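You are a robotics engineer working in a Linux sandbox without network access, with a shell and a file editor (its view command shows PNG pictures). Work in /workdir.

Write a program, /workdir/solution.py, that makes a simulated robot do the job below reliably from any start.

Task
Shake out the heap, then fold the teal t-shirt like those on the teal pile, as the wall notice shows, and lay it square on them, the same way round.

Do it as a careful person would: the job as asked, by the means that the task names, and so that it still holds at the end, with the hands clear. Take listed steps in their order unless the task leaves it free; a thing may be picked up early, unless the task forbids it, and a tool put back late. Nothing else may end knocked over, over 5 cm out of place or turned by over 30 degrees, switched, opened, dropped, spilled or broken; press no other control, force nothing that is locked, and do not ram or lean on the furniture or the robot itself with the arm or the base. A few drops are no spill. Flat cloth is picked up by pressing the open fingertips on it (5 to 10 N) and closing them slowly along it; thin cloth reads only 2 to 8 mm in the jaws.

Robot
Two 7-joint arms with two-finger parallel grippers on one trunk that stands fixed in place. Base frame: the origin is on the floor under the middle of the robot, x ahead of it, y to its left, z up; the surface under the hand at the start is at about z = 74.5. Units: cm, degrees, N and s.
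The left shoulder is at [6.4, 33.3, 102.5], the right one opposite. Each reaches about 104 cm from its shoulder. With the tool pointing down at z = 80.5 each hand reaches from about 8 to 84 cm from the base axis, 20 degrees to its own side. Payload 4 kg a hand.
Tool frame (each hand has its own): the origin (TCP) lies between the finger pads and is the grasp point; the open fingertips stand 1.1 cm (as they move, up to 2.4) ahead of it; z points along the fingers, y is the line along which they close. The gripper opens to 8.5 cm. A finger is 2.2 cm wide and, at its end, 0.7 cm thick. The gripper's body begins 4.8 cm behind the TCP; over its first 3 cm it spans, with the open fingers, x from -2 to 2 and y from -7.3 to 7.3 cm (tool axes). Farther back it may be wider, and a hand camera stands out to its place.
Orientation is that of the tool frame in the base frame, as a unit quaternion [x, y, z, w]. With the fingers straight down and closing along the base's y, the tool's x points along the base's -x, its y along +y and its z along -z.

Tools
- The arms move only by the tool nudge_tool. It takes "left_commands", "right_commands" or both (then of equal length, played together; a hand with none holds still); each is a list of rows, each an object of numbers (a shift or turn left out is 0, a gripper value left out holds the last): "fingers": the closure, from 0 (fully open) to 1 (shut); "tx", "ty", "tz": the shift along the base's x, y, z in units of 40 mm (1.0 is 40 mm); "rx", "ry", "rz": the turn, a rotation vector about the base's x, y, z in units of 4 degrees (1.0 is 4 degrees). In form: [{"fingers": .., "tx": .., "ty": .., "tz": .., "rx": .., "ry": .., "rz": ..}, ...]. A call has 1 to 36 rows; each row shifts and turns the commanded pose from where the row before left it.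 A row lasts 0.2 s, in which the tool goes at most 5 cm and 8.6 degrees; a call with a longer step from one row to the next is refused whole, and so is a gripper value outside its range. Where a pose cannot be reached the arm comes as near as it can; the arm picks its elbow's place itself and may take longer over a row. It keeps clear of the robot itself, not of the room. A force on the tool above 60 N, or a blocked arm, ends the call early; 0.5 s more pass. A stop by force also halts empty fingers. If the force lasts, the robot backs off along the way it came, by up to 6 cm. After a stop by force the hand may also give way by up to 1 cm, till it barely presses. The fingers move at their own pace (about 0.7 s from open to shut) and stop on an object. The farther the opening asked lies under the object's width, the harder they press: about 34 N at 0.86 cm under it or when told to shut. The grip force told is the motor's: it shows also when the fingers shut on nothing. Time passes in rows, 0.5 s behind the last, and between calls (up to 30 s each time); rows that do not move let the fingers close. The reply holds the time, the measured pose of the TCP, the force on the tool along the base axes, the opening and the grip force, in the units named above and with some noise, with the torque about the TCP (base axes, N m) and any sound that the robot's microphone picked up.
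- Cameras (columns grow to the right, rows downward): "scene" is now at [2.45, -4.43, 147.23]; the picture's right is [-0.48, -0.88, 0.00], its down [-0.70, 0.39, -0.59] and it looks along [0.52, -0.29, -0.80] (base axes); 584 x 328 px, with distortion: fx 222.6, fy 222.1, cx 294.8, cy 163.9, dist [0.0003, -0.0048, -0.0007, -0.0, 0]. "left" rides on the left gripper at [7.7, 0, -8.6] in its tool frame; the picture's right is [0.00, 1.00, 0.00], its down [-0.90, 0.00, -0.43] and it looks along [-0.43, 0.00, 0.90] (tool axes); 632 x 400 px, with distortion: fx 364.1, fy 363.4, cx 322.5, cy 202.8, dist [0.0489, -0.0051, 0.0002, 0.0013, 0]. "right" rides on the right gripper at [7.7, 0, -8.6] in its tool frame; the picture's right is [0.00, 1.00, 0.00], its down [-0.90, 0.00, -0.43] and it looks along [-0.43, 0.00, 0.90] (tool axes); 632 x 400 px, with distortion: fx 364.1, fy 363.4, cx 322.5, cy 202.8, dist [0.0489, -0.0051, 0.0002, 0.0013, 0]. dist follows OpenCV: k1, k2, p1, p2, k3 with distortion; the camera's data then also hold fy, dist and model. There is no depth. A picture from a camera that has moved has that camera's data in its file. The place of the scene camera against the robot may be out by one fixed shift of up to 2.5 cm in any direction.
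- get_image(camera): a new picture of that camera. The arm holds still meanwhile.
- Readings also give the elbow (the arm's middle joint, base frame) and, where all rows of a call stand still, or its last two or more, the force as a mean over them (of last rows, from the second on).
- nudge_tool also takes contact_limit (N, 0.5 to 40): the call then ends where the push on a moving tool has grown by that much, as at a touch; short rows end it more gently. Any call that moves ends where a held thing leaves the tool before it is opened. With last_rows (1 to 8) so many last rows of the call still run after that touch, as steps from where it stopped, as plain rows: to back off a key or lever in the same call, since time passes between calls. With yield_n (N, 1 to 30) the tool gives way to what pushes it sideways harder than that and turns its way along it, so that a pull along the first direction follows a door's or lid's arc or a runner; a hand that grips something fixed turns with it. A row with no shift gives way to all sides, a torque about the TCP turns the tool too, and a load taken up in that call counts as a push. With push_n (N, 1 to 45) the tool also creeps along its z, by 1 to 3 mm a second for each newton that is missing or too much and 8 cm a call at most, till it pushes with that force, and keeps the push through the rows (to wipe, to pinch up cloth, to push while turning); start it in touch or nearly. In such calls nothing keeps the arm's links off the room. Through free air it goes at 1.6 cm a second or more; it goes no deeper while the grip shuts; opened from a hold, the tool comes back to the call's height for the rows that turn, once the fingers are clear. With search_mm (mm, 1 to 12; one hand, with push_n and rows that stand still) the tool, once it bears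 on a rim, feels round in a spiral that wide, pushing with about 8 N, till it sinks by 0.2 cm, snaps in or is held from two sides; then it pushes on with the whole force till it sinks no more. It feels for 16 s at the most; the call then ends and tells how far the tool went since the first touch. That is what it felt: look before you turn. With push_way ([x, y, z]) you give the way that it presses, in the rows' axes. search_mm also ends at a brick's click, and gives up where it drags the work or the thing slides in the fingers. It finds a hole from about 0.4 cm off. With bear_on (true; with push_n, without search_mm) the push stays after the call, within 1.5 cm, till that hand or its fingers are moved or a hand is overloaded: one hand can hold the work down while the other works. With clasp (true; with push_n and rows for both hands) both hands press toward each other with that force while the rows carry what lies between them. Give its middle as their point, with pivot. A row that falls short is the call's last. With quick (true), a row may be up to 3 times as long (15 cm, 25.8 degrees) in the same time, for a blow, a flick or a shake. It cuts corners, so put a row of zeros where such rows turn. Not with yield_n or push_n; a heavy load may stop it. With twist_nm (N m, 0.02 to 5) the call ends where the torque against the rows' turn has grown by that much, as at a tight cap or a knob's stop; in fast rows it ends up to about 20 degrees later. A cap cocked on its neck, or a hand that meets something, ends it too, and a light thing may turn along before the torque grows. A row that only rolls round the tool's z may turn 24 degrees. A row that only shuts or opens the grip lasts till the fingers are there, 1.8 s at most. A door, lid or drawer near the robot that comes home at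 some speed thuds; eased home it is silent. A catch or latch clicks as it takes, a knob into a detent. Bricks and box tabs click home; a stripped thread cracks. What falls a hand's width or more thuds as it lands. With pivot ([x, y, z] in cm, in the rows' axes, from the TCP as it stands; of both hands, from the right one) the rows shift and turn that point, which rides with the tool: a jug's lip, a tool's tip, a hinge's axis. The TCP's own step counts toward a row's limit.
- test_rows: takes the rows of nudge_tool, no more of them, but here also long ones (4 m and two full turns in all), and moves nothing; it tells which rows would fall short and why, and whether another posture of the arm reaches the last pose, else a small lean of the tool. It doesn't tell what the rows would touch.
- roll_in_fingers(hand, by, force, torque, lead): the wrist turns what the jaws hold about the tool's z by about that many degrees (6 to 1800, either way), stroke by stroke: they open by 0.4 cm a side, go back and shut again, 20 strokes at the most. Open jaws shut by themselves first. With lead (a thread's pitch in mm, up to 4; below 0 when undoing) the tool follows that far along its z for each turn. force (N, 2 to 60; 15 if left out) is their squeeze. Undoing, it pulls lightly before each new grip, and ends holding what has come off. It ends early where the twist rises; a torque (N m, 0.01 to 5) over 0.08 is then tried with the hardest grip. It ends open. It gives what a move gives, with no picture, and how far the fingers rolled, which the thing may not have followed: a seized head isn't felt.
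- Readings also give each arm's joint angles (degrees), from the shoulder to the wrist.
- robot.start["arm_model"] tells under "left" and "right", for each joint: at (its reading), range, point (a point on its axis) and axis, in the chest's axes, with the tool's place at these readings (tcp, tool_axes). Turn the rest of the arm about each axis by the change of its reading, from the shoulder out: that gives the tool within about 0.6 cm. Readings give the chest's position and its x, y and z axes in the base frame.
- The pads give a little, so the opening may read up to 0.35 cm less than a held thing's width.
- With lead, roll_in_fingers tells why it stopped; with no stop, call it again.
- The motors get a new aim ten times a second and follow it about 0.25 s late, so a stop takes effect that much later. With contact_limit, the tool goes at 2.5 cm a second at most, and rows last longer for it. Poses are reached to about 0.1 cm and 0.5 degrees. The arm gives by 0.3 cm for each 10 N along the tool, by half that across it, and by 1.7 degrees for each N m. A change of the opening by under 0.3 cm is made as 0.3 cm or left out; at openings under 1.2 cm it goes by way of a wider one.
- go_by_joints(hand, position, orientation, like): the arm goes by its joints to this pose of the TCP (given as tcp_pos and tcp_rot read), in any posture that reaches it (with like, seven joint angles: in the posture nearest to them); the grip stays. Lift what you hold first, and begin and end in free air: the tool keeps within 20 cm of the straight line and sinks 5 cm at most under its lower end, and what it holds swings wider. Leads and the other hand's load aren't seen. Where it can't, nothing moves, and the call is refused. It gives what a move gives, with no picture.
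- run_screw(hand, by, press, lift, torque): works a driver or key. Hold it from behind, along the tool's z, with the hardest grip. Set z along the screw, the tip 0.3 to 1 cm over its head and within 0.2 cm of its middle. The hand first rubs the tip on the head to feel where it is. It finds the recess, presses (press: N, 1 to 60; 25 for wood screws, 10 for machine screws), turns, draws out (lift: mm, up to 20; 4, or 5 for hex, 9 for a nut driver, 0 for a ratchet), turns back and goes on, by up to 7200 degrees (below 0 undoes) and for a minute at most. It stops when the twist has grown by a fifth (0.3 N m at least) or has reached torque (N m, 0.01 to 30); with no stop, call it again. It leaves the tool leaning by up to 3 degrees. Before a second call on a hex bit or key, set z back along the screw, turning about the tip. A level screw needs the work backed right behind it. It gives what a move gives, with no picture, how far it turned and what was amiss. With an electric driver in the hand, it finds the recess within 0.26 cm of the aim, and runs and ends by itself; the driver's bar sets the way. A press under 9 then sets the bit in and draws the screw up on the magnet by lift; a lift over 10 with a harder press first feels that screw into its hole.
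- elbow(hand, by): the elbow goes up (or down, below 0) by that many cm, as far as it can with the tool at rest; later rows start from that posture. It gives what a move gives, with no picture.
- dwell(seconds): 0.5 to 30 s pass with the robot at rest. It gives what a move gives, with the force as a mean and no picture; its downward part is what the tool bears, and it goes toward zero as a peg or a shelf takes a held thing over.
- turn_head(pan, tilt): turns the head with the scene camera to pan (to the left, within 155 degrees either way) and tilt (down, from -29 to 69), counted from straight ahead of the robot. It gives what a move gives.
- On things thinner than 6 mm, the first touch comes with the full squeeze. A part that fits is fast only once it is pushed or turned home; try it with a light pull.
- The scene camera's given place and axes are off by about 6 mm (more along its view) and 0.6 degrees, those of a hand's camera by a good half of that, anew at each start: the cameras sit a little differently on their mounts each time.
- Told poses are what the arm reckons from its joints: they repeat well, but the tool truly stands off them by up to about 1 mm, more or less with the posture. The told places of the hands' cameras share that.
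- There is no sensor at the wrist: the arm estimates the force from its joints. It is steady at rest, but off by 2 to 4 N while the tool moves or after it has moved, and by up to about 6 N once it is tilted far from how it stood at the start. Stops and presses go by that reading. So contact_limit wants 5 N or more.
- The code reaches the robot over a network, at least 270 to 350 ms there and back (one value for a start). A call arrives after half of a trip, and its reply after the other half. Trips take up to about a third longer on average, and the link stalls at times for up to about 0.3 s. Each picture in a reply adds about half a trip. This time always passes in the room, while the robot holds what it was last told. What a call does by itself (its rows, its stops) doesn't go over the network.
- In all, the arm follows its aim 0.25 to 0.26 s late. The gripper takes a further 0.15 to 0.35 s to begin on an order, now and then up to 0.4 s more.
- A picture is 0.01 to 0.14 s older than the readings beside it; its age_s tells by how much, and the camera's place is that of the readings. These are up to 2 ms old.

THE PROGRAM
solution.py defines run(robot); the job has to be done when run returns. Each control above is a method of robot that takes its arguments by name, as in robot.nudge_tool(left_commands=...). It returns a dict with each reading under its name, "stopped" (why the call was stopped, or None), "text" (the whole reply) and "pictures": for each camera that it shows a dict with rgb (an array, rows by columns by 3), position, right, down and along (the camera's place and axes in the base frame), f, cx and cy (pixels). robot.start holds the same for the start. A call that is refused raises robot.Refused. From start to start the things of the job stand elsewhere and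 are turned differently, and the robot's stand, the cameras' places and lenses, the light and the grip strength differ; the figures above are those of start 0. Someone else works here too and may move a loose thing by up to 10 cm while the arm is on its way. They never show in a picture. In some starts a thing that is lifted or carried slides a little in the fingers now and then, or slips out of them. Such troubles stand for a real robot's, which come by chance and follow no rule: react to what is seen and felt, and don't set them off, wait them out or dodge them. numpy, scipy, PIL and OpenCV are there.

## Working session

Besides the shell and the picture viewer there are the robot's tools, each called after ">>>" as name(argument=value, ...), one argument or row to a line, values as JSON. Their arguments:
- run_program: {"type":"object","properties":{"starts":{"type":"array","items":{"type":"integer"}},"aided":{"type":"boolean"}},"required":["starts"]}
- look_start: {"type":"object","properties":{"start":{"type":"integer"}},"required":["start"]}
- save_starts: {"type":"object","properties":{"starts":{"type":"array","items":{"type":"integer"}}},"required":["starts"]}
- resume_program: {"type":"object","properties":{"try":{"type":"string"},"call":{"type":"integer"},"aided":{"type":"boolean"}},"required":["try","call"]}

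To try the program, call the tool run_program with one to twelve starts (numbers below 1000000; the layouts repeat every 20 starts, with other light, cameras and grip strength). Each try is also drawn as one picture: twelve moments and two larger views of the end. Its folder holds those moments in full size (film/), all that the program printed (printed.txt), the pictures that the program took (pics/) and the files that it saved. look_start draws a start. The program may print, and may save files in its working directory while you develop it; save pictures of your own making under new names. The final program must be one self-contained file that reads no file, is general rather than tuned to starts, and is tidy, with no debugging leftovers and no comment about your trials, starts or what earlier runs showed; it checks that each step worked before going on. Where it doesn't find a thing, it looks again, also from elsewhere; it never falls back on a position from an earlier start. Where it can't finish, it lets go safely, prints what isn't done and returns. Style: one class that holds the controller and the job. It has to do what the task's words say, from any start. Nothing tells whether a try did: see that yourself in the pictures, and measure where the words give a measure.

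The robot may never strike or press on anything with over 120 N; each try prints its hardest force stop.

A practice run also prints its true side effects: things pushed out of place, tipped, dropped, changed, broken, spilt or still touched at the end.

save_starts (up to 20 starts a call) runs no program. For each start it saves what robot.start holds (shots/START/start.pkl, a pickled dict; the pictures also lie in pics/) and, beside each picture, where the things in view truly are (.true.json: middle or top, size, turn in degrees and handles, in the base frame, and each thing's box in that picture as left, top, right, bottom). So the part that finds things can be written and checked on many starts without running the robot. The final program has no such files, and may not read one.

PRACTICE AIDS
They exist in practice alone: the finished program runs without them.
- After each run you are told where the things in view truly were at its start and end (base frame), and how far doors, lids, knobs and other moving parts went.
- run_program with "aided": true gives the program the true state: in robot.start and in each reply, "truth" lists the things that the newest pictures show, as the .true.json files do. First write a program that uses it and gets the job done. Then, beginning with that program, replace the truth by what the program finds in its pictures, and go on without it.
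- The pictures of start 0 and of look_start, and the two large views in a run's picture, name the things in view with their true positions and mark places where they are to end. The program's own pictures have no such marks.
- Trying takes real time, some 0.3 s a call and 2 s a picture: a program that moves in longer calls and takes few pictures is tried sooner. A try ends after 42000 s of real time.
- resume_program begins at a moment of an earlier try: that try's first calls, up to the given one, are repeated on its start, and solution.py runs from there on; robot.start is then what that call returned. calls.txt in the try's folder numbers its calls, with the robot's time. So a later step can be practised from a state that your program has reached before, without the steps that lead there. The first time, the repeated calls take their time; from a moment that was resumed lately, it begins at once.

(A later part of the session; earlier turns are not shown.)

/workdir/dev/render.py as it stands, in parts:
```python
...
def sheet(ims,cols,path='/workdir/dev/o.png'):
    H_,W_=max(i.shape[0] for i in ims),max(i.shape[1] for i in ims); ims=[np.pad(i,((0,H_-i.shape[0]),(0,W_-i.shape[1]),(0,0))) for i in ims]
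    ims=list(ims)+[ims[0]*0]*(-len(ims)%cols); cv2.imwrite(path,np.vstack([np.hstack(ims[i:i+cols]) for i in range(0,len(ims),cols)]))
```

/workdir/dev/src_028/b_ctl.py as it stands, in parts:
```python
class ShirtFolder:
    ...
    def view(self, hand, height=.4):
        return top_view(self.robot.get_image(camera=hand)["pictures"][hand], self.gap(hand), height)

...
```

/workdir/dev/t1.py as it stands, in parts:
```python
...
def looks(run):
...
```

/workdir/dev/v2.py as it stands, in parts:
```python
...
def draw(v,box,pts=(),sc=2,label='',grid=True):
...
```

```bash
cd /workdir/dev; cat jit.py | head -80; cat fl.py | head -30; cat script.py; cat dry2.py; cat mock.py | head -70
```

```text
"""Tiny tracing JIT: straight-line 16-lane float kernels over numpy arrays (AVX-512)."""
import ctypes, mmap, struct, numpy as np
def evex(mm,pp,op,reg,vv,rm=None,mem=None,k=0,z=0,imm=None):
    R=reg>>3&1; R2=reg>>4&1; V2=vv>>4&1
    if mem is None: B=rm>>3&1; X=rm>>4&1; tail=bytes([0xC0|(reg&7)<<3|rm&7])
    else:
        base,idx,sc,disp,vs=mem; B=base>>3&1
        if idx is None: X=0; sib=4<<3|base&7
        else: X=idx>>3&1; sib=sc<<6|(idx&7)<<3|base&7
        if vs: V2=idx>>4&1
        tail=bytes([0x80|(reg&7)<<3|4,sib])+struct.pack('<i',disp)
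    return bytes([0x62,(R^1)<<7|(X^1)<<6|(B^1)<<5|(R2^1)<<4|mm,(~vv&15)<<3|4|pp,z<<7|2<<5|(V2^1)<<3|k,op])+tail+(bytes([imm]) if imm is not None else b'')
BIN={'add':(1,0,0x58),'mul':(1,0,0x59),'sub':(1,0,0x5C),'min':(1,0,0x5D),'div':(1,0,0x5E),'max':(1,0,0x5F),'and':(1,0,0x54),'andn':(1,0,0x55),'or':(1,0,0x56),'imul':(2,1,0x40),'iadd':(1,1,0xFE),'shr':(2,1,0x45)}
UN={'sqrt':(1,0,0x51),'rsqrt':(2,1,0x4E),'rcp':(2,1,0x4C)}
CUR=None
class V:
    def __init__(s,op,args=(),data=None):
        s.op=op; s.args=[a if isinstance(a,V) else const(a) for a in args]; s.data=data
        if op!='bc': CUR.ops.append(s)
    __add__=__radd__=lambda s,o:V('add',(s,o)); __mul__=__rmul__=lambda s,o:V('mul',(s,o))
    __sub__=lambda s,o:V('sub',(s,o)); __rsub__=lambda s,o:V('sub',(o,s)); __neg__=lambda s:V('sub',(0,s))
    __truediv__=lambda s,o:V('div',(s,o)); __rtruediv__=lambda s,o:V('div',(o,s))
    __lt__=lambda s,o:V('cmp',(s,o),1); __gt__=lambda s,o:V('cmp',(o,s),1)
    __and__=lambda s,o:V('and',(s,o)); __or__=lambda s,o:V('or',(s,o))
def addr(a): CUR.keep.append(a); return a.ctypes.data
def const(x): return V('bc',data=addr(np.array([x],np.float32)))
def iconst(x): return V('bc',data=addr(np.array([x&0xffffffff],np.uint32)))
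def par(a,i): return V('bc',data=addr(a)+4*i)
def ld(a): return V('ld',data=addr(a)) if a.ndim==1 else [ld(r) for r in a]
def old(a): return V('old',data=addr(a)) if a.ndim==1 else [old(r) for r in a]
def st(a,v): V('st',(v,),addr(a)) if a.ndim==1 else [st(r,x) for r,x in zip(a,v)]
def gat(a,i): return V('gat',(i,),addr(a)) if a.ndim==1 else [gat(r,i) for r in a]
def sca(a,i,v,m=None): V('sca',(i,v)+(() if m is None else (m,)),addr(a)) if a.ndim==1 else [sca(r,i,x,m) for r,x in zip(a,v)]
def emit(m,arrs,vals): V('emit',[m]+list(vals),[addr(a) for a in arrs])
def f1(op): return lambda a:V(op,(a,))
def f2(op): return lambda a,b:V(op,(a,b))
sqrt,rsqrt,rcp=f1('sqrt'),f1('rsqrt'),f1('rcp'); vmin,vmax,andn,imul,iadd,shr,ieq=map(f2,('min','max','andn','imul','iadd','shr','ieq'))
def sel(m,a,b): return (m&a)|andn(m,b)
def vabs(a): return a&iconst(0x7fffffff)
def clamp(a,l,h): return vmin(vmax(a,l),h)
def dot(a,b): return a[0]*b[0]+a[1]*b[1]+a[2]*b[2]
def sub(a,b): return [x-y for x,y in zip(a,b)]
def add(a,b): return [x+y for x,y in zip(a,b)]
def scl(a,s): return [x*s for x in a]
class Kernel:
    def __init__(s,fn,lo=None,hi=None,cap=1<<30):
        global CUR; CUR=s; s.ops=[]; s.keep=[]; fn()
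        sp=np.zeros(16*600,np.uint32); sp[1]=0x9FC0; uses={}
        for i,o in enumerate(s.ops):
            for a in o.args: uses.setdefault(id(a),[]).append(i)
        reg={}; held={}; slot={}; free=list(range(31)); c=bytearray()
        rax=lambda p:b'\x48\xB8'+struct.pack('<Q',p)
        def get(lock):
            if free: return free.pop()
            r=max((r for r in held if r not in lock),key=lambda r:uses[id(held[r])][0]); v=held.pop(r); del reg[id(v)]
            if v.op!='bc' and id(v) not in slot:
                slot[id(v)]=64*(len(slot)+1); assert len(slot)<598; c.extend(evex(1,0,0x11,r,0,mem=(8,None,0,slot[id(v)],0)))
            return r
        for i,o in enumerate(s.ops):
            A=[]
            for a in o.args:
                if id(a) not in reg:
                    r=get(A+[reg[id(b)] for b in o.args if id(b) in reg]); reg[id(a)]=r; held[r]=a
                    c+=rax(a.data)+evex(2,1,0x18,r,0,mem=(0,None,0,0,0)) if a.op=='bc' else evex(1,0,0x10,r,0,mem=(8,None,0,slot[id(a)],0))
                A.append(reg[id(a)])
            d=None if o.op in('st','sca','emit') else get(A); ones=b'\xC5\xFC\x46\xC8'
            if o.op in BIN: c+=evex(*BIN[o.op],d,A[0],A[1])
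            elif o.op in UN: c+=evex(*UN[o.op],d,0,A[0])
            elif o.op=='cmp': c+=evex(1,0,0xC2,1,A[0],A[1],imm=o.data)+evex(2,2,0x38,d,0,1)
            elif o.op=='ieq': c+=evex(1,1,0x76,1,A[0],A[1])+evex(2,2,0x38,d,0,1)
            elif o.op=='ld': c+=rax(o.data)+evex(1,0,0x10,d,0,mem=(0,1,0,0,0))
            elif o.op=='old': c+=rax(o.data)+evex(2,1,0x18,d,0,mem=(0,10,0,0,0))
            elif o.op=='st': c+=rax(o.data)+evex(1,0,0x11,A[0],0,mem=(0,1,0,0,0))
            elif o.op=='gat': c+=rax(o.data)+ones+evex(1,0,0x57,d,d,d)+evex(2,1,0x92,d,0,mem=(0,A[0],2,0,1),k=1)
            elif o.op=='sca': c+=rax(o.data)+(ones if len(A)==2 else evex(2,2,0x39,1,0,A[2]))+evex(2,1,0xA2,A[1],0,mem=(0,A[0],2,0,1),k=1)
            elif o.op=='emit':
                c+=evex(2,2,0x39,1,0,A[0])
                for p,r in zip(o.data,A[1:]): c+=evex(2,1,0x8A,r,0,31,k=1,z=1)+rax(p)+evex(1,0,0x11,31,0,mem=(0,9,0,0,0))
                c+=b'\xC5\xF8\x93\xC1\xF3\x0F\xB8\xC0\x4D\x8D\x0C\x81'+rax(4*cap)+b'\x49\x39\xC1\x4C\x0F\x47\xC8'
            else: raise ValueError(o.op)
"""flip studies"""
from loc import *
from scipy.spatial.transform import Rotation as Rot
def package(k,F,Lb):
    S=Sim(Lb=Lb); x=S.x; X,_=pickle.load(open('/tmp/st2.pkl','rb')); M=S.cl.M; X=X.astype(float)
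    a,b=X[S.cl.near(0,0),:2],X[S.cl.near(0,64),:2]; fr=np.r_[a,x.bearing(b-a)-90]; P=x.within(fr,X[:,:2]); z=X[:,2].copy()
    P[:,0]-=(P[:,0].max()+P[:,0].min())/2; P[:,0]*=1.0
    R0=2.75; yf=32.2; s=yf-P[:,1]; arc=np.pi*1.6; th=np.clip(s/arc,0,1)*np.pi; r=R0-z
    y=np.where(s>0,yf-r*np.sin(th)+np.maximum(s-arc,0),P[:,1]); z=np.where(s>0,R0-r*np.cos(th),z)
    P[:,1]=y-(y.max()+y.min())/2; S.put(np.c_[x.place(F,P),z]); S.r.w.advance(1.5); return S
def stats(S,fr,tag):
    x=S.x; X=S.cl.X.astype(float); M=S.cl.M; P=x.within(fr,X[:,:2]); top=(M[:,1]>33); bot=~top
    def ext(m,lo,hi): q=P[m&(P[:,1]>lo)&(P[:,1]<hi),0]; return f'{q.min():.1f},{q.max():.1f}' if len(q) else '-'
    print(tag,'near',ext(top,-16,-10),'|',ext(bot,-16,-10),' mid',ext(top,2,8),'|',ext(bot,2,8),' far',ext(top,11,16),f' y {P[:,1].min():.1f},{P[:,1].max():.1f} hem {P[S.cl.near(0,0),1]:.1f} neck {P[S.cl.near(0,64),0]:.1f} z {X[:,2].max()-3.9:.1f}',flush=True)
def close(S,fr,tag,base=3.9):
    x=S.x; X=S.cl.X.astype(float); p=S.cl.pile; Y=np.c_[x.within(fr,X[:,:2])+[0,75],X[:,2]]; S.cl.pile=(0,75,0) if base else (300,0,0)
    S.snap(tag,box=(-21,21,52,98),sc=5.5,X=Y)
    W,H=S.ims[-1].shape[1],S.ims[-1].shape[0]; tid,B,D=RD.raster(np.c_[(Y[:,0]+21)*5.5,(98-Y[:,1])*5.5],250-Y[:,2],S.cl.T,W,H)
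    S.ims.append(cv2.applyColorMap(np.clip((250-D-base)/6*255,0,255).astype(np.uint8).reshape(H,W),cv2.COLORMAP_JET)); S.cl.pile=p
    cv2.rectangle(S.ims[-1],(int(6.7*5.5),int(5*5.5)),(int(35.3*5.5),int(41*5.5)),(255,255,255))
def direct(S,paths,n=None):
    """drive hands without kinematics: paths = {0/1: [(tips, axes)]}"""
    w=S.r.w
    for i in range(len(next(iter(paths.values())))):
        w.advance(.22,[(paths[h][i][0]-2.4*paths[h][i][1][:,2],paths[h][i][1]) if h in paths else None for h in (0,1)])
src=open('/workdir/solution.py').read()
def put(P,z=.5): m.things['shirt']=(np.array(P,float),z)
A=int(sys.argv[1]) in (0,3,5,6,8,9,11,12,15,18,19)
blob=np.array([(-11,73)])+13*x.unit(np.arange(0,360,30)); tip=np.array((.3,63) if A else (-24,85.)); d=x.unit(x.bearing(tip-(-11,73))+90)
hull=cv2.convexHull(blob.astype(np.float32))[:,0]
if len(sys.argv)<=2:
    put(hull,1); m.things['lobe']=(np.array([(-11,73)+4*d,tip+(tip-(-11,73))*.2+3*d,tip+(tip-(-11,73))*.2-3*d,(-11,73)-4*d]),1)
else: put(slab((-9.3,69,-6),30.5,35.2),1.)
def f(c): m.things.pop('lobe',None); put([(-36,62),(-20,56),(20,60),(28,64),(20,68),(-20,74)],1)
after('hang_and_shake',f)
def f(c):
    corner,tip=c.poses[x.L][:2],c.poses[x.R][:2]; turn=x.bearing(tip-corner)-x.bearing(np.add(x.TIP,x.HEM))
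    F=np.r_[corner-x.place([0,0,turn],[2.5-x.HEM[0],3]),turn]; print('diag',F); put(x.place(F,SHIRT))
after('spread_by_the_ends',f)
after('lay_to_the_right',lambda c,*a:put(x.place([-3,51.5,-6],SHIRT)))
after('fold_left_side',lambda c,*a:put(x.place(x.LAID-[0,float(os.environ.get('DV',3)),0],np.c_[np.maximum(SHIRT[:,0],-14.3),SHIRT[:,1]])))
after('fold_right_side',lambda c,*a:put(x.place(x.LAID-[0,float(os.environ.get('DV',3)),0],np.c_[np.clip(SHIRT[:,0],-14.3,13.8),SHIRT[:,1]])))
after('fold_hem',lambda c:put(slab((-11.5,65.5,-1),28.4,37.3),1.))
after('slide_package',lambda c:put(slab(x.PACKAGE,28.4,37.3),1.))
after('turn_over',lambda c,*a:m.things.pop('shirt',0))
FAIL=os.environ.get('FAIL')
if FAIL:
    name,nth=FAIL.split(':'); cnt=[0]; nt=M.nudge_tool
    def bad(s,**k):
        r=nt(s,**k); f=sys._getframe(); names=[]
        while f: names.append(f.f_code.co_name); f=f.f_back
        if name in names:
            cnt[0]+=1
            if cnt[0]==int(nth): r['stopped']='test'; r['text']='stopped in row 3: test'
        return r
    M.nudge_tool=bad
    def heap(c):
        if c.stacked: return
        m.things['shirt']=(hull+(-14,0),1); m.things['lobe']=(np.array([(-25,73)+4*d,tip+(tip-(-11,73))*.2+3*d-(14,0),tip+(tip-(-11,73))*.2-3*d-(14,0),(-25,73)-4*d]),1)
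    after('let_go',heap)
"""dry2.py START [end.json]: kinematic run of solution.py with drawn pictures"""
import sys,os,json,importlib.util
sys.path.insert(0,'/workdir/dev'); os.environ['DRY']='1'; os.environ['START']=sys.argv[1]
from mock import *
import cv2
sp=importlib.util.spec_from_file_location('sol','/workdir/solution.py'); x=importlib.util.module_from_spec(sp); sp.loader.exec_module(x)
class M(Mock):
    things={}
    def nudge_tool(s,**k):
        r=Mock.nudge_tool(s,**k); r['text']+=f"clear {s.clear} j6 {np.round(s.j6)} dq {s.dq:.0f}"*bool(s.clear[0]<14 or s.j6[0]<9 or s.dq>22 or s.j6[1]>112); return r
    def rep(s):
        r=Mock.rep(s)
        for h in s.arm:
            c,Rm,_,_=s.arm[h].fk(s.q[h]); z=c[2]-74.5+(2.4-x.fingertip_retreat(s.gap[h]))*Rm[2,2]-1.1*abs(Rm[2,0])-(s.gap[h]/2+.7)*abs(Rm[2,1]); r[h+'_ft_force']=np.array([0,0,max(0,-24*z)])
        return r
    def elbow(s,hand,by):
        c,Rm,_,_=s.arm[hand].fk(s.q[hand]); s.q[hand]=s.arm[hand].ik(c,Rm,s.q[hand],n=150,up=.5)[0]; s.t+=2; return s.rep()
    def get_image(s,camera):
        p=dict(s.start['pictures'][camera]); s.t+=.4
        if camera!='scene':
            c,Rm,_,_=s.arm[camera].fk(s.q[camera]); p.update(position=c+Rm@[7.7,0,-8.6],right=Rm@[0,1,0],down=Rm@[-.903,0,-.43],along=Rm@[-.43,0,.903])
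        im=np.full(p['rgb'].shape,(150,160,158),np.uint8)
        for poly,z in s.things.values():
            P=x.outline(np.r_[poly,poly[:1]])[0]; cv2.fillPoly(im,[(np.stack(x.project(p,np.c_[P,0*P[:,0]+z]),1).clip(-3e3,3e3)*8).astype(np.int32)],(40,110,115),shift=3)
        p['rgb']=im; return {'pictures':{camera:p}}
m=M(int(sys.argv[1]))
if len(sys.argv)>2:
    st=json.load(open(sys.argv[2]))
    for h in ('left','right'): m.q[h]=np.array(st[h+'_joint angles'],float); m.gap[h]=st[h+'_finger_gap']
    m.start={**m.start,**m.rep(),'pictures':m.start['pictures']}
def slab(F,w=28.6,h=37.2): return x.place(F,np.array([(-1,-1),(1,-1),(1,1),(-1,1)])*[w/2,h/2])
half=np.array([x.HEM,x.PIT,x.CUFF,x.TIP,x.SLEEVE_TOP,x.SHOULDER_END,x.NECK]); SHIRT=np.r_[half,[(0,64.5)],half[::-1]*[-1,1]]
def after(name,f):
    if hasattr(x.ShirtFolder,name):
        o=getattr(x.ShirtFolder,name)
        def w(c,*a,**k): r=o(c,*a,**k); f(c,*a); return r
        w.__name__=name; setattr(x.ShirtFolder,name,w)
m.things['pile']=slab(eval(os.environ.get('PILE','(65.7,76.2,-4)'))),3.3
after('push_pile',lambda c,g:m.things.update(pile=(slab(g),3.3)))
if os.path.exists('/workdir/dev/script.py'): exec(open('/workdir/dev/script.py').read())
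os.makedirs('/tmp/dry',exist_ok=True); os.chdir('/tmp/dry'); x.run(m)
import sys,os,importlib.util,pickle
sys.path.insert(0,'/workdir/dev')
from kin import *
class Mock:
    class Refused(Exception): pass
    def __init__(s,n):
        s.start=pickle.load(open(f'/workdir/shots/{n%20}/start.pkl','rb')); s.arm={h:Arm(s.start,h) for h in('left','right')}
        s.q={h:s.arm[h].q0.copy() for h in s.arm}; s.t=0; s.gap={h:8.5 for h in s.arm}; s.note=''
    def rep(s):
        r={'t':s.t,'stopped':None,'text':s.note,'pictures':{}}; s.note=''; s.t+=.4
        for h,a in s.arm.items():
            p,R,P,_=a.fk(s.q[h]); r.update({h+'_tcp_pos':p,h+'_tcp_rot':Rot.from_matrix(R).as_quat(),h+'_ft_force':np.zeros(3),h+'_finger_gap':s.gap[h],h+'_joint angles':s.q[h],h+'_elbow':P[3]})
        return r
    def nudge_tool(s,left_commands=None,right_commands=None,quick=False,**kw):
        C={h:r for h,r in (('left',left_commands),('right',right_commands)) if r}; n=len(next(iter(C.values()))); assert n<=36; cur={h:s.arm[h].fk(s.q[h])[:2] for h in C}; s.clear=(99,); s.j6=[999,-999]; s.dq=0
        for i in range(n):
            for h in C:
                r=C[h][i]; p,R=cur[h]
                d=4*np.array([r.get(k,0) for k in('tx','ty','tz')]); w=4*np.array([r.get(k,0) for k in('rx','ry','rz')]); k=3 if quick else 1
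                if np.linalg.norm(d)>5*k or np.linalg.norm(w)>8.6*k: raise s.Refused(f'long row {h} {i} {d} {w}')
                p=p+d; R=Rot.from_rotvec(np.radians(w)).as_matrix()@R; cur[h]=p,R; q0=s.q[h]
                s.q[h],e,er,_=s.arm[h].ik(p,R,s.q[h],n=12,up=.02); s.dq=max(s.dq,np.abs(s.q[h]-q0).max()); s.j6=[min(s.j6[0],s.q[h][5]),max(s.j6[1],s.q[h][5])]
                if e>.5 or er>2: s.note+=f'{h} out of reach row {i} {e:.1f} {er:.1f}\n'
                if 'fingers' in r: s.gap[h]=max(.4,8.5*(1-r['fingers']))
            if os.environ.get('ROWS') and os.environ['ROWS'] in [f.name for f in __import__('traceback').extract_stack()]: print('     ',i,*[(toT(cur[h][0]).round(),s.q[h].round().astype(int)) for h in C],clearance(s.arm,s.q['left'],s.q['right'])[0])
            s.clear=min(s.clear,(*map(float,clearance(s.arm,s.q['left'],s.q['right'])),i))
            if s.note: break
        s.t+=.2*n+.5; return s.rep()
    def go_by_joints(s,hand,position,orientation,like=None):
        s.q[hand],e,er,_=s.arm[hand].ik(np.array(position),Rot.from_quat(orientation).as_matrix(),like,up=0); assert e<.3; s.t+=3; return s.rep()
    def turn_head(s,pan,tilt): s.t+=1.5; return s.rep()
    def dwell(s,seconds): s.t+=seconds; return s.rep()
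    def get_image(s,camera): s.t+=.5; return {'pictures':{camera:s.start['pictures']['scene']}}
if __name__=='__main__':
    os.environ['START']=sys.argv[1]
    sp=importlib.util.spec_from_file_location('sol','/workdir/solution.py'); m=importlib.util.module_from_spec(sp); sp.loader.exec_module(m); m.run(Mock(int(sys.argv[1])))
    if os.path.exists('/workdir/dev/batch.t0'): os.remove('/workdir/dev/batch.t0')
```

```bash
cd /workdir/dev; for k in 18 20 26; do grep -A12 "== turn_over" ../runs/028_start$k/log.txt | grep -v pic | cut -c1-230; done; grep -h -E "pinch<" ../runs/028_start{18,20,26}/log.txt | sed -E 's/ q[-0-9,]+//g' | cut -c1-150 | head -60
```

```text
== turn_over
#71[217.2|6197] look<turn_over(7) R[-21.9  65.6  51.1] F[ 1  0 -1] g8.49
#73[220.9] joints right like[  8.  29. -18.  28.  18. 110. -58.] q[  9.  29. -12.  29.  27. 107. -53.] None
   grips [('l', [-32.1, 56.7], [6.0, 23.0, 142.0]), ('r', [-36.8, 75.9], [14.0, 29.0, 100.0])]
#74[225.3|6226] pinch<turn_over(14) L[-32.3  56.3   9.3] F[ 0  1 -1] g5.55 q37,54,-1,59,-11,45,-37 R[-36.9  76.7   9.2] F[ 1  0 -2] g5.49 q14,74,-30,28,67,87,-66
   ! left hand out of reach, approached as far as the arm can: row 10 (row 10: the arm would meet the other arm; short by 0.9 cm and 2.0 degrees)
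#75[226.9|6261] pinch<turn_over(4) L[-32.5  57.2   1. ] F[ 2 -1  4] g5.61 R[-37.1  76.9   1.3] F[0 0 6] g5.55
#76[228.0|6292] bear<pinch(1) L[-32.8  57.1   0.6] F[ 0 -4  8] g5.77 R[-37.3  76.9   1.1] F[-3  4 12] g5.64
#77[230.6|6463] pinch<turn_over(6) L[-32.   57.3   1.6] F[ 1  1 -1] g0.59 R[-36.2  76.6   1.2] F[2 1 1] g0.37
#80[237.3|7044] turn_over<attempt(17) L[21.6 61.8  6. ] F[1 0 1] g0.43 q70,76,-11,31,-6,27,-22 R[22.1 81.5  6.1] F[1 2 1] g0.37 q-118,104,-93,92,51,54,-13
== turn_over
#92[290.8|7779] look<turn_over(7) R[-21.7  65.8  50.9] F[1 0 2] g8.53
#94[294.8] joints right like[  7.  28. -18.  30.  18. 109. -58.] q[  9.  28. -11.  31.  26. 106. -52.] None
   grips [('l', [-31.7, 56.1], [5.0, 24.0, 145.0]), ('r', [-35.5, 76.8], [13.0, 27.0, 102.0])]
#95[298.7|7832] pinch<turn_over(14) L[-32.2  56.6   1. ] F[-1 -1  6] g5.52 q36,61,-4,63,-7,34,-43 R[-35.8  77.7   1. ] F[-1 -2  7] g5.61 q15,76,-1,30,33,74,-58
#96[299.8|7872] bear<pinch(1) L[-32.4  56.5   0.6] F[-2 -2  9] g5.65
#97[300.9|7913] bear<pinch(1) R[-36.   77.7   0.8] F[-2 -1 11] g5.65
#98[301.9|7962] bear<pinch(1) L[-32.2  56.6   0.1] F[-3  0  6] g5.67
#99[303.6|8027] bear<pinch(1) L[-32.1  56.6  -0.3] F[-3  0  7] g5.67
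#100[304.6|8063] bear<pinch(1) L[-32.1  56.6  -0.4] F[-4 -1  9] g5.71
#101[307.5|8186] pinch<turn_over(6) L[-31.6  56.6   0.9] F[1 2 3] g0.71 R[-35.   77.9   1.7] F[-1 -1 -1] g0.67
== turn_over
#70[212.4|5725] look<turn_over(7) R[-21.8  65.8  51. ] F[0 1 0] g8.51
   grips [('l', [-31.2, 55.7], [5.0, 24.0, 145.0]), ('r', [-36.0, 75.0], [13.0, 27.0, 102.0])]
#72[216.8|5787] pinch<turn_over(14) L[-31.6  56.2   1. ] F[-1  0  4] g5.57 q38,60,-1,64,-11,34,-40 R[-36.2  76.    1. ] F[-1  2  3] g5.57 q11,77,-26,31,57,79,-65
#73[217.9|5851] bear<pinch(1) L[-31.9  56.2   0.4] F[-4  0  6] g5.73 R[-36.4  76.    0.8] F[-3  2  8] g5.70
#74[218.9|5917] bear<pinch(1) L[-31.6  56.3  -0.2] F[-4  2  4] g5.79
#75[219.9|5978] bear<pinch(1) L[-31.6  56.3  -0.4] F[-4  2  6] g5.82
#76[221.5|6087] bear<pinch(1) L[-31.6  56.3  -0.5] F[-4  1 10] g5.82
#77[224.1|6286] pinch<turn_over(6) L[-31.1  56.2   0.8] F[0 2 3] g0.83 R[-35.5  76.1   1.6] F[1 2 0] g0.61
#80[230.4|6836] turn_over<attempt(17) L[23.5 63.2  5.7] F[-3  4  2] g0.70 q70,79,-15,31,-6,19,-20 R[22.5 83.3  6. ] F[0 1 0] g0.45 q-112,103,-94,79,44,63,-4
#11[26.3|144] pinch<hang_and_shake(14) R[-2.  68.  -0.3] F[ 3 -1 10] g6.11
#12[28.4|362] pinch<hang_and_shake(6) R[-1.8 68.   1.4] F[ 2  1 -2] g0.68
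#17[47.5|1645] pinch<spread_by_the_ends(10) L[-28.5  67.9   0.6] F[ 0 -1  3] g6.57
#18[50.3|1823] pinch<spread_by_the_ends(6) L[-28.3  68.    2.1] F[-1  0 -2] g0.47
#22[65.8|2659] pinch<lay_by_a_side(14) R[-10.2  84.6   0.1] F[2 0 9] g5.61
#23[68.0|2779] pinch<lay_by_a_side(6) R[-9.8 84.3  1. ] F[ 1 -1 -1] g1.92
#24[69.1|2841] pinch<lay_by_a_side(1) R[-9.9 84.6  1.9] F[2 1 0] g0.31
#33[98.0|3618] pinch<take_side(14) L[-19.8  54.2   0.1] F[-1  0  4] g4.53 R[-35.6  97.5   0.8] F[2 1 6] g4.56
#34[100.8|3780] pinch<take_side(6) L[-19.8  54.2   1. ] F[ 3  1 -1] g0.25 R[-35.3  97.5   1.3] F[ 3  1 -2] g0.25
#44[134.0|4540] pinch<take_side(14) L[11.4 53.   0.3] F[-1  0  4] g4.56 R[24.4 95.6  0.2] F[ 1 -1  8] g4.59
#45[136.8|4662] pinch<take_side(6) L[11.5 52.9  1.3] F[ 1  1 -2] g0.31 R[24.8 95.5  1. ] F[1 1 0] g0.37
#52[155.3|4991] pinch<fold_hem(16) L[-24.8  55.4   0.3] F[0 0 4] g4.00 R[-3.3 50.2  0. ] F[2 1 5] g4.09
#53[157.6|5117] pinch<fold_hem(6) L[-24.6  55.3   1.7] F[ 1  1 -2] g0.37 R[-3.  50.4  2. ] F[1 0 1] g0.25
#74[225.3|6226] pinch<turn_over(14) L[-32.3  56.3   9.3] F[ 0  1 -1] g5.55 R[-36.9  76.7   9.2] F[ 1  0 -2] g5.49
#75[226.9|6261] pinch<turn_over(4) L[-32.5  57.2   1. ] F[ 2 -1  4] g5.61 R[-37.1  76.9   1.3] F[0 0 6] g5.55
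#77[230.6|6463] pinch<turn_over(6) L[-32.   57.3   1.6] F[ 1  1 -1] g0.59 R[-36.2  76.6   1.2] F[2 1 1] g0.37
#12[29.1|146] pinch<hang_and_shake(14) R[-1.1 68.5 -0.4] F[ 0 -1  9] g6.09
#13[31.3|348] pinch<hang_and_shake(6) R[-0.9 68.7  1.4] F[1 1 0] g0.67
#18[50.9|1599] pinch<spread_by_the_ends(11) L[-24.2  65.8   0.3] F[ 1 -1  3] g6.55
#20[55.9|1875] pinch<spread_by_the_ends(6) L[-23.9  65.9   1.6] F[1 0 0] g0.36
#24[71.4|2762] pinch<lay_by_a_side(14) R[-6.8 86.1 -0. ] F[0 0 9] g5.56
#25[74.2|2934] pinch<lay_by_a_side(6) R[-6.6 86.   1.3] F[ 0  0 -2] g0.36
#33[100.2|3718] pinch<take_side(14) L[-20.3  54.1   0.2] F[-1  0  7] g4.56 R[-34.4 101.9   0.9] F[ 0 -3  8] g4.51
#34[103.6|3888] pinch<take_side(6) L[-20.2  54.    1. ] F[-1  1  0] g0.23 R[-34.  101.8   1.7] F[-1 -1  2] g0.23
#45[140.4|4675] pinch<take_side(14) L[12.  53.1  0.4] F[0 0 6] g4.60 R[ 21.2 103.3  -0. ] F[0 0 5] g5.52
#46[143.6|4816] pinch<take_side(6) L[11.9 52.9  1.1] F[0 0 0] g0.23 R[ 21.3 103.2   0.9] F[ 1  0 -1] g0.32
#54[172.3|5431] pinch<take_side(14) L[-24.5  58.5   0.2] F[1 0 7] g4.51 R[-35.5 104.7   0.9] F[-3 -1  7] g4.51
#55[175.1|5590] pinch<take_side(6) L[-24.5  58.2   1. ] F[1 1 0] g0.23 R[-35.2 104.6   1.7] F[ 0 -2  4] g0.32
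#65[207.2|6403] pinch<take_side(14) L[ 9.  54.4  0.4] F[1 0 6] g4.56 R[27.8 99.3  0.1] F[ 0 -1  7] g4.51
#66[210.2|6546] pinch<take_side(6) L[ 8.9 54.3  1.2] F[1 0 0] g0.23 R[28.  99.2  1.1] F[-1  0  0] g0.21
#73[228.7|6908] pinch<fold_hem(16) L[-26.9  57.    0.5] F[ 0 -1  7] g4.03 R[-1.4 53.6  0.1] F[ 1 -1 10] g4.07
#74[230.8|7023] pinch<fold_hem(6) L[-26.7  56.8   1.9] F[1 0 0] g0.21 R[-1.2 53.9  1.9] F[0 1 0] g0.27
#95[298.7|7832] pinch<turn_over(14) L[-32.2  56.6   1. ] F[-1 -1  6] g5.52 R[-35.8  77.7   1. ] F[-1 -2  7] g5.61
#101[307.5|8186] pinch<turn_over(6) L[-31.6  56.6   0.9] F[1 2 3] g0.71 R[-35.   77.9   1.7] F[-1 -1 -1] g0.67
#11[26.7|141] pinch<hang_and_shake(14) R[-1.  68.1 -0.3] F[0 0 8] g6.08
#12[29.3|357] pinch<hang_and_shake(6) R[-0.8 68.3  1.4] F[-1  1  1] g0.45
#17[48.2|1414] pinch<spread_by_the_ends(10) L[-31.5  65.7   0.5] F[-1  3  6] g6.56
#18[51.1|1567] pinch<spread_by_the_ends(6) L[-31.3  65.8   2.1] F[-1  3  0] g0.58
#22[66.6|2362] pinch<lay_by_a_side(14) R[-9.8 84.  -0.1] F[-1  1  7] g5.57
#23[68.9|2486] pinch<lay_by_a_side(6) R[-9.4 83.9  1.5] F[1 1 1] g0.19
#24[70.7|2586] pinch<lay_by_a_side(1) R[-9.6 83.9  1.8] F[ 1  1 -1] g0.19
#33[98.5|3264] pinch<take_side(14) L[-18.6  52.2   0.2] F[-1  1  6] g4.61 R[-35.6  98.1   0.7] F[1 3 5] g4.51
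#34[100.7|3411] pinch<take_side(6) L[-18.8  52.1   1. ] F[ 0  2 -1] g0.32 R[-35.2  97.9   1.5] F[-1  3 -2] g0.26
#44[134.9|4295] pinch<take_side(14) L[ 9.8 53.1  0.3] F[-1  3  5] g4.54 R[26.4 99.5  0.1] F[-1  0  6] g4.54
#45[136.9|4390] pinch<take_side(6) L[ 9.9 52.9  1.1] F[0 2 0] g0.26 R[26.5 99.4  1.1] F[0 1 0] g0.32
#52[154.8|4729] pinch<fold_hem(16) L[-25.3  53.8   0.2] F[-2  1  4] g4.03 R[-1.1 51.6  0. ] F[ 1 -1 11] g4.13
#53[156.9|4846] pinch<fold_hem(6) L[-25.3  53.9   1.8] F[-1  2 -1] g0.38 R[-1.  51.7  1.8] F[0 2 0] g0.16
#72[216.8|5787] pinch<turn_over(14) L[-31.6  56.2   1. ] F[-1  0  4] g5.57 R[-36.2  76.    1. ] F[-1  2  3] g5.57
#77[224.1|6286] pinch<turn_over(6) L[-31.1  56.2   0.8] F[0 2 3] g0.83 R[-35.5  76.1   1.6] F[1 2 0] g0.61
```

```bash
cd /workdir/dev; cat > t3.py <<'E'
from t1 import *
ims=[]
for k in (16,17,21,22,23,28,32,33):
    G=looks(f'028_start{k}'); i=[j for j,g in enumerate(G) if g.step=='hang_and_shake' and g.grips][1]
    g=G[i]; g.pics=g.pics[-1:]; ims.append(draw(view(g,1),(-48,42,40,121),[g.grips[:1]],sc=.8,label=f'{k}#{g.call}'))
    n=[h for h in G[i+1:] if h.step=='lay_by_a_side'][:1]
    ims.append(draw(view(n[0]),(-48,42,40,121),sc=.8,label='diag') if n else ims[-1]*0)
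sheet(ims,4)
E
python3 t3.py; cat hm.py; for k in 16 17 22; do grep -A4 "== let_go" ../runs/028_start$k/log.txt | cut -c1-250 | tail -n 14; done
```

```text
from st import *
from scipy import ndimage as nd
def heights(P,frame,lo=0,hi=11,half=(20,23),px=6):
    a,b=np.meshgrid(np.arange(-half[0],half[0],1/px),np.arange(half[1],-half[1],-1/px)); uv=x.place(frame,np.dstack([a,b]))
    G=[]
    for p in P:
        g=np.log(p['rgb'].astype(np.float32).sum(2)+10); g=cv2.GaussianBlur(g,(0,0),.7)-cv2.GaussianBlur(g,(0,0),4); G.append(g)
    zs=np.arange(lo,hi,.15); C=[]
    bl=lambda z:cv2.GaussianBlur(z,(0,0),px*.7)
    for z in zs:
        W=[]
        for p,g in zip(P,G):
            c,r=(t.astype(np.float32) for t in x.project(p,np.dstack([uv,0*a+z]))); W.append(cv2.remap(g,c,r,cv2.INTER_LINEAR))
        s=0;n=0
        for i in range(len(W)):
            for j in range(i):
                s=s+bl(W[i]*W[j])/np.sqrt(bl(W[i]**2)*bl(W[j]**2)+1e-10); n+=1
        C.append(s/n)
    C=np.array(C); C=nd.gaussian_filter(C,(1,2,2)); H=nd.median_filter(zs[C.argmax(0)],7)
    c,r=(t.astype(np.float32) for t in x.project(P[0],np.dstack([uv,nd.gaussian_filter(H,3)]))); rgb=cv2.remap(P[0]['rgb'],c,r,cv2.INTER_LINEAR)
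    return H,(255*(rgb/255)**.75).astype(np.uint8),C.max(0)
def show(H,rgb,base,half=(20,23),px=6,label=''):
    im=cv2.applyColorMap(np.clip((H-base)/6*255,0,255).astype(np.uint8),cv2.COLORMAP_JET)[...,::-1].copy()
    for i in range(20,H.shape[0],30):
        for j in range(12,H.shape[1]-15,27): cv2.putText(im,f'{H[i,j+8]-base:.1f}',(j,i+3),0,.3,(0,0,0))
    for m in (im,rgb): cv2.rectangle(m,(int((half[0]-14.3)*px),int((half[1]-18.6)*px)),(int((half[0]+14.3)*px),int((half[1]+18.6)*px)),(255,255,255))
    cv2.putText(rgb,label,(3,12),0,.45,(200,0,0))
    return [cv2.resize(m,None,fx=1.5,fy=1.5,interpolation=cv2.INTER_CUBIC) for m in (rgb,im)]
if __name__=='__main__':
    ims=[]
    for r in sys.argv[1:]:
        g=[g for g in groups(r) if g.step=='check_stack'][-1]
        L=open(f'/workdir/runs/{r}/log.txt').read(); L=L[:L.rindex('== check_stack')]+L[L.rindex('== check_stack'):].split('== return')[0]
        fr=np.array(re.findall(r' pile \[([^\]]*)\]',L)[-1].split(),float)
        H,rgb,q=heights([pic(r,n) for n in g.pics if 'right' in n][:3],fr); ims+=show(H,rgb,3.9,label=r)
    sheet(ims,4)
== let_go
#96[306.8|8927] let_go<attempt(14) L[-28.  38.  16.] F[0 2 0] g4.53 q44,30,0,90,-2,45,8 R[-18.4 109.6  11.9] F[1 0 1] g4.55 q-14,72,-11,26,44,52,-55
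A step went wrong (fold sides: the shirt does not come to lie flat).
== clear_pile
== return_pile
--
== let_go
== let_go
A step went wrong (lay by a side: no sleeve lies free beside the corner that is held).
Not done: the shirt does not lie neatly folded on the pile.
== return_pile
== let_go
== let_go
A step went wrong (fold hem: the sides are not folded in neatly).
== clear_pile
== return_pile
#52[156.2|4758] look<find_pile(16) R[59.1 74.4 51. ] F[-1 -2 -2] g8.53 q-77,31,40,29,-34,100,50
--
== let_go
#71[214.4|6965] let_go<attempt(10) L[-28.  38.  16.] F[2 0 1] g4.47 q40,31,-6,90,3,44,4 R[-2.  72.  51.2] F[ 0 -4 -1] g8.47 q-32,15,-29,52,19,96,-35
A step went wrong (lay by a side: no sleeve lies free beside the corner that is held).
Not done: the shirt does not lie neatly folded on the pile.
== return_pile
== let_go
== let_go
A step went wrong (fold hem: the sides are not folded in neatly).
== clear_pile
== return_pile
#50[153.9|4888] look<find_pile(17) R[66.  70.8 51.2] F[2 1 0] g8.53 q-91,32,26,27,-30,97,54
--
== let_go
== let_go
A step went wrong (lay by a side: no sleeve lies free beside the corner that is held).
Not done: the shirt does not lie neatly folded on the pile.
== return_pile
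```

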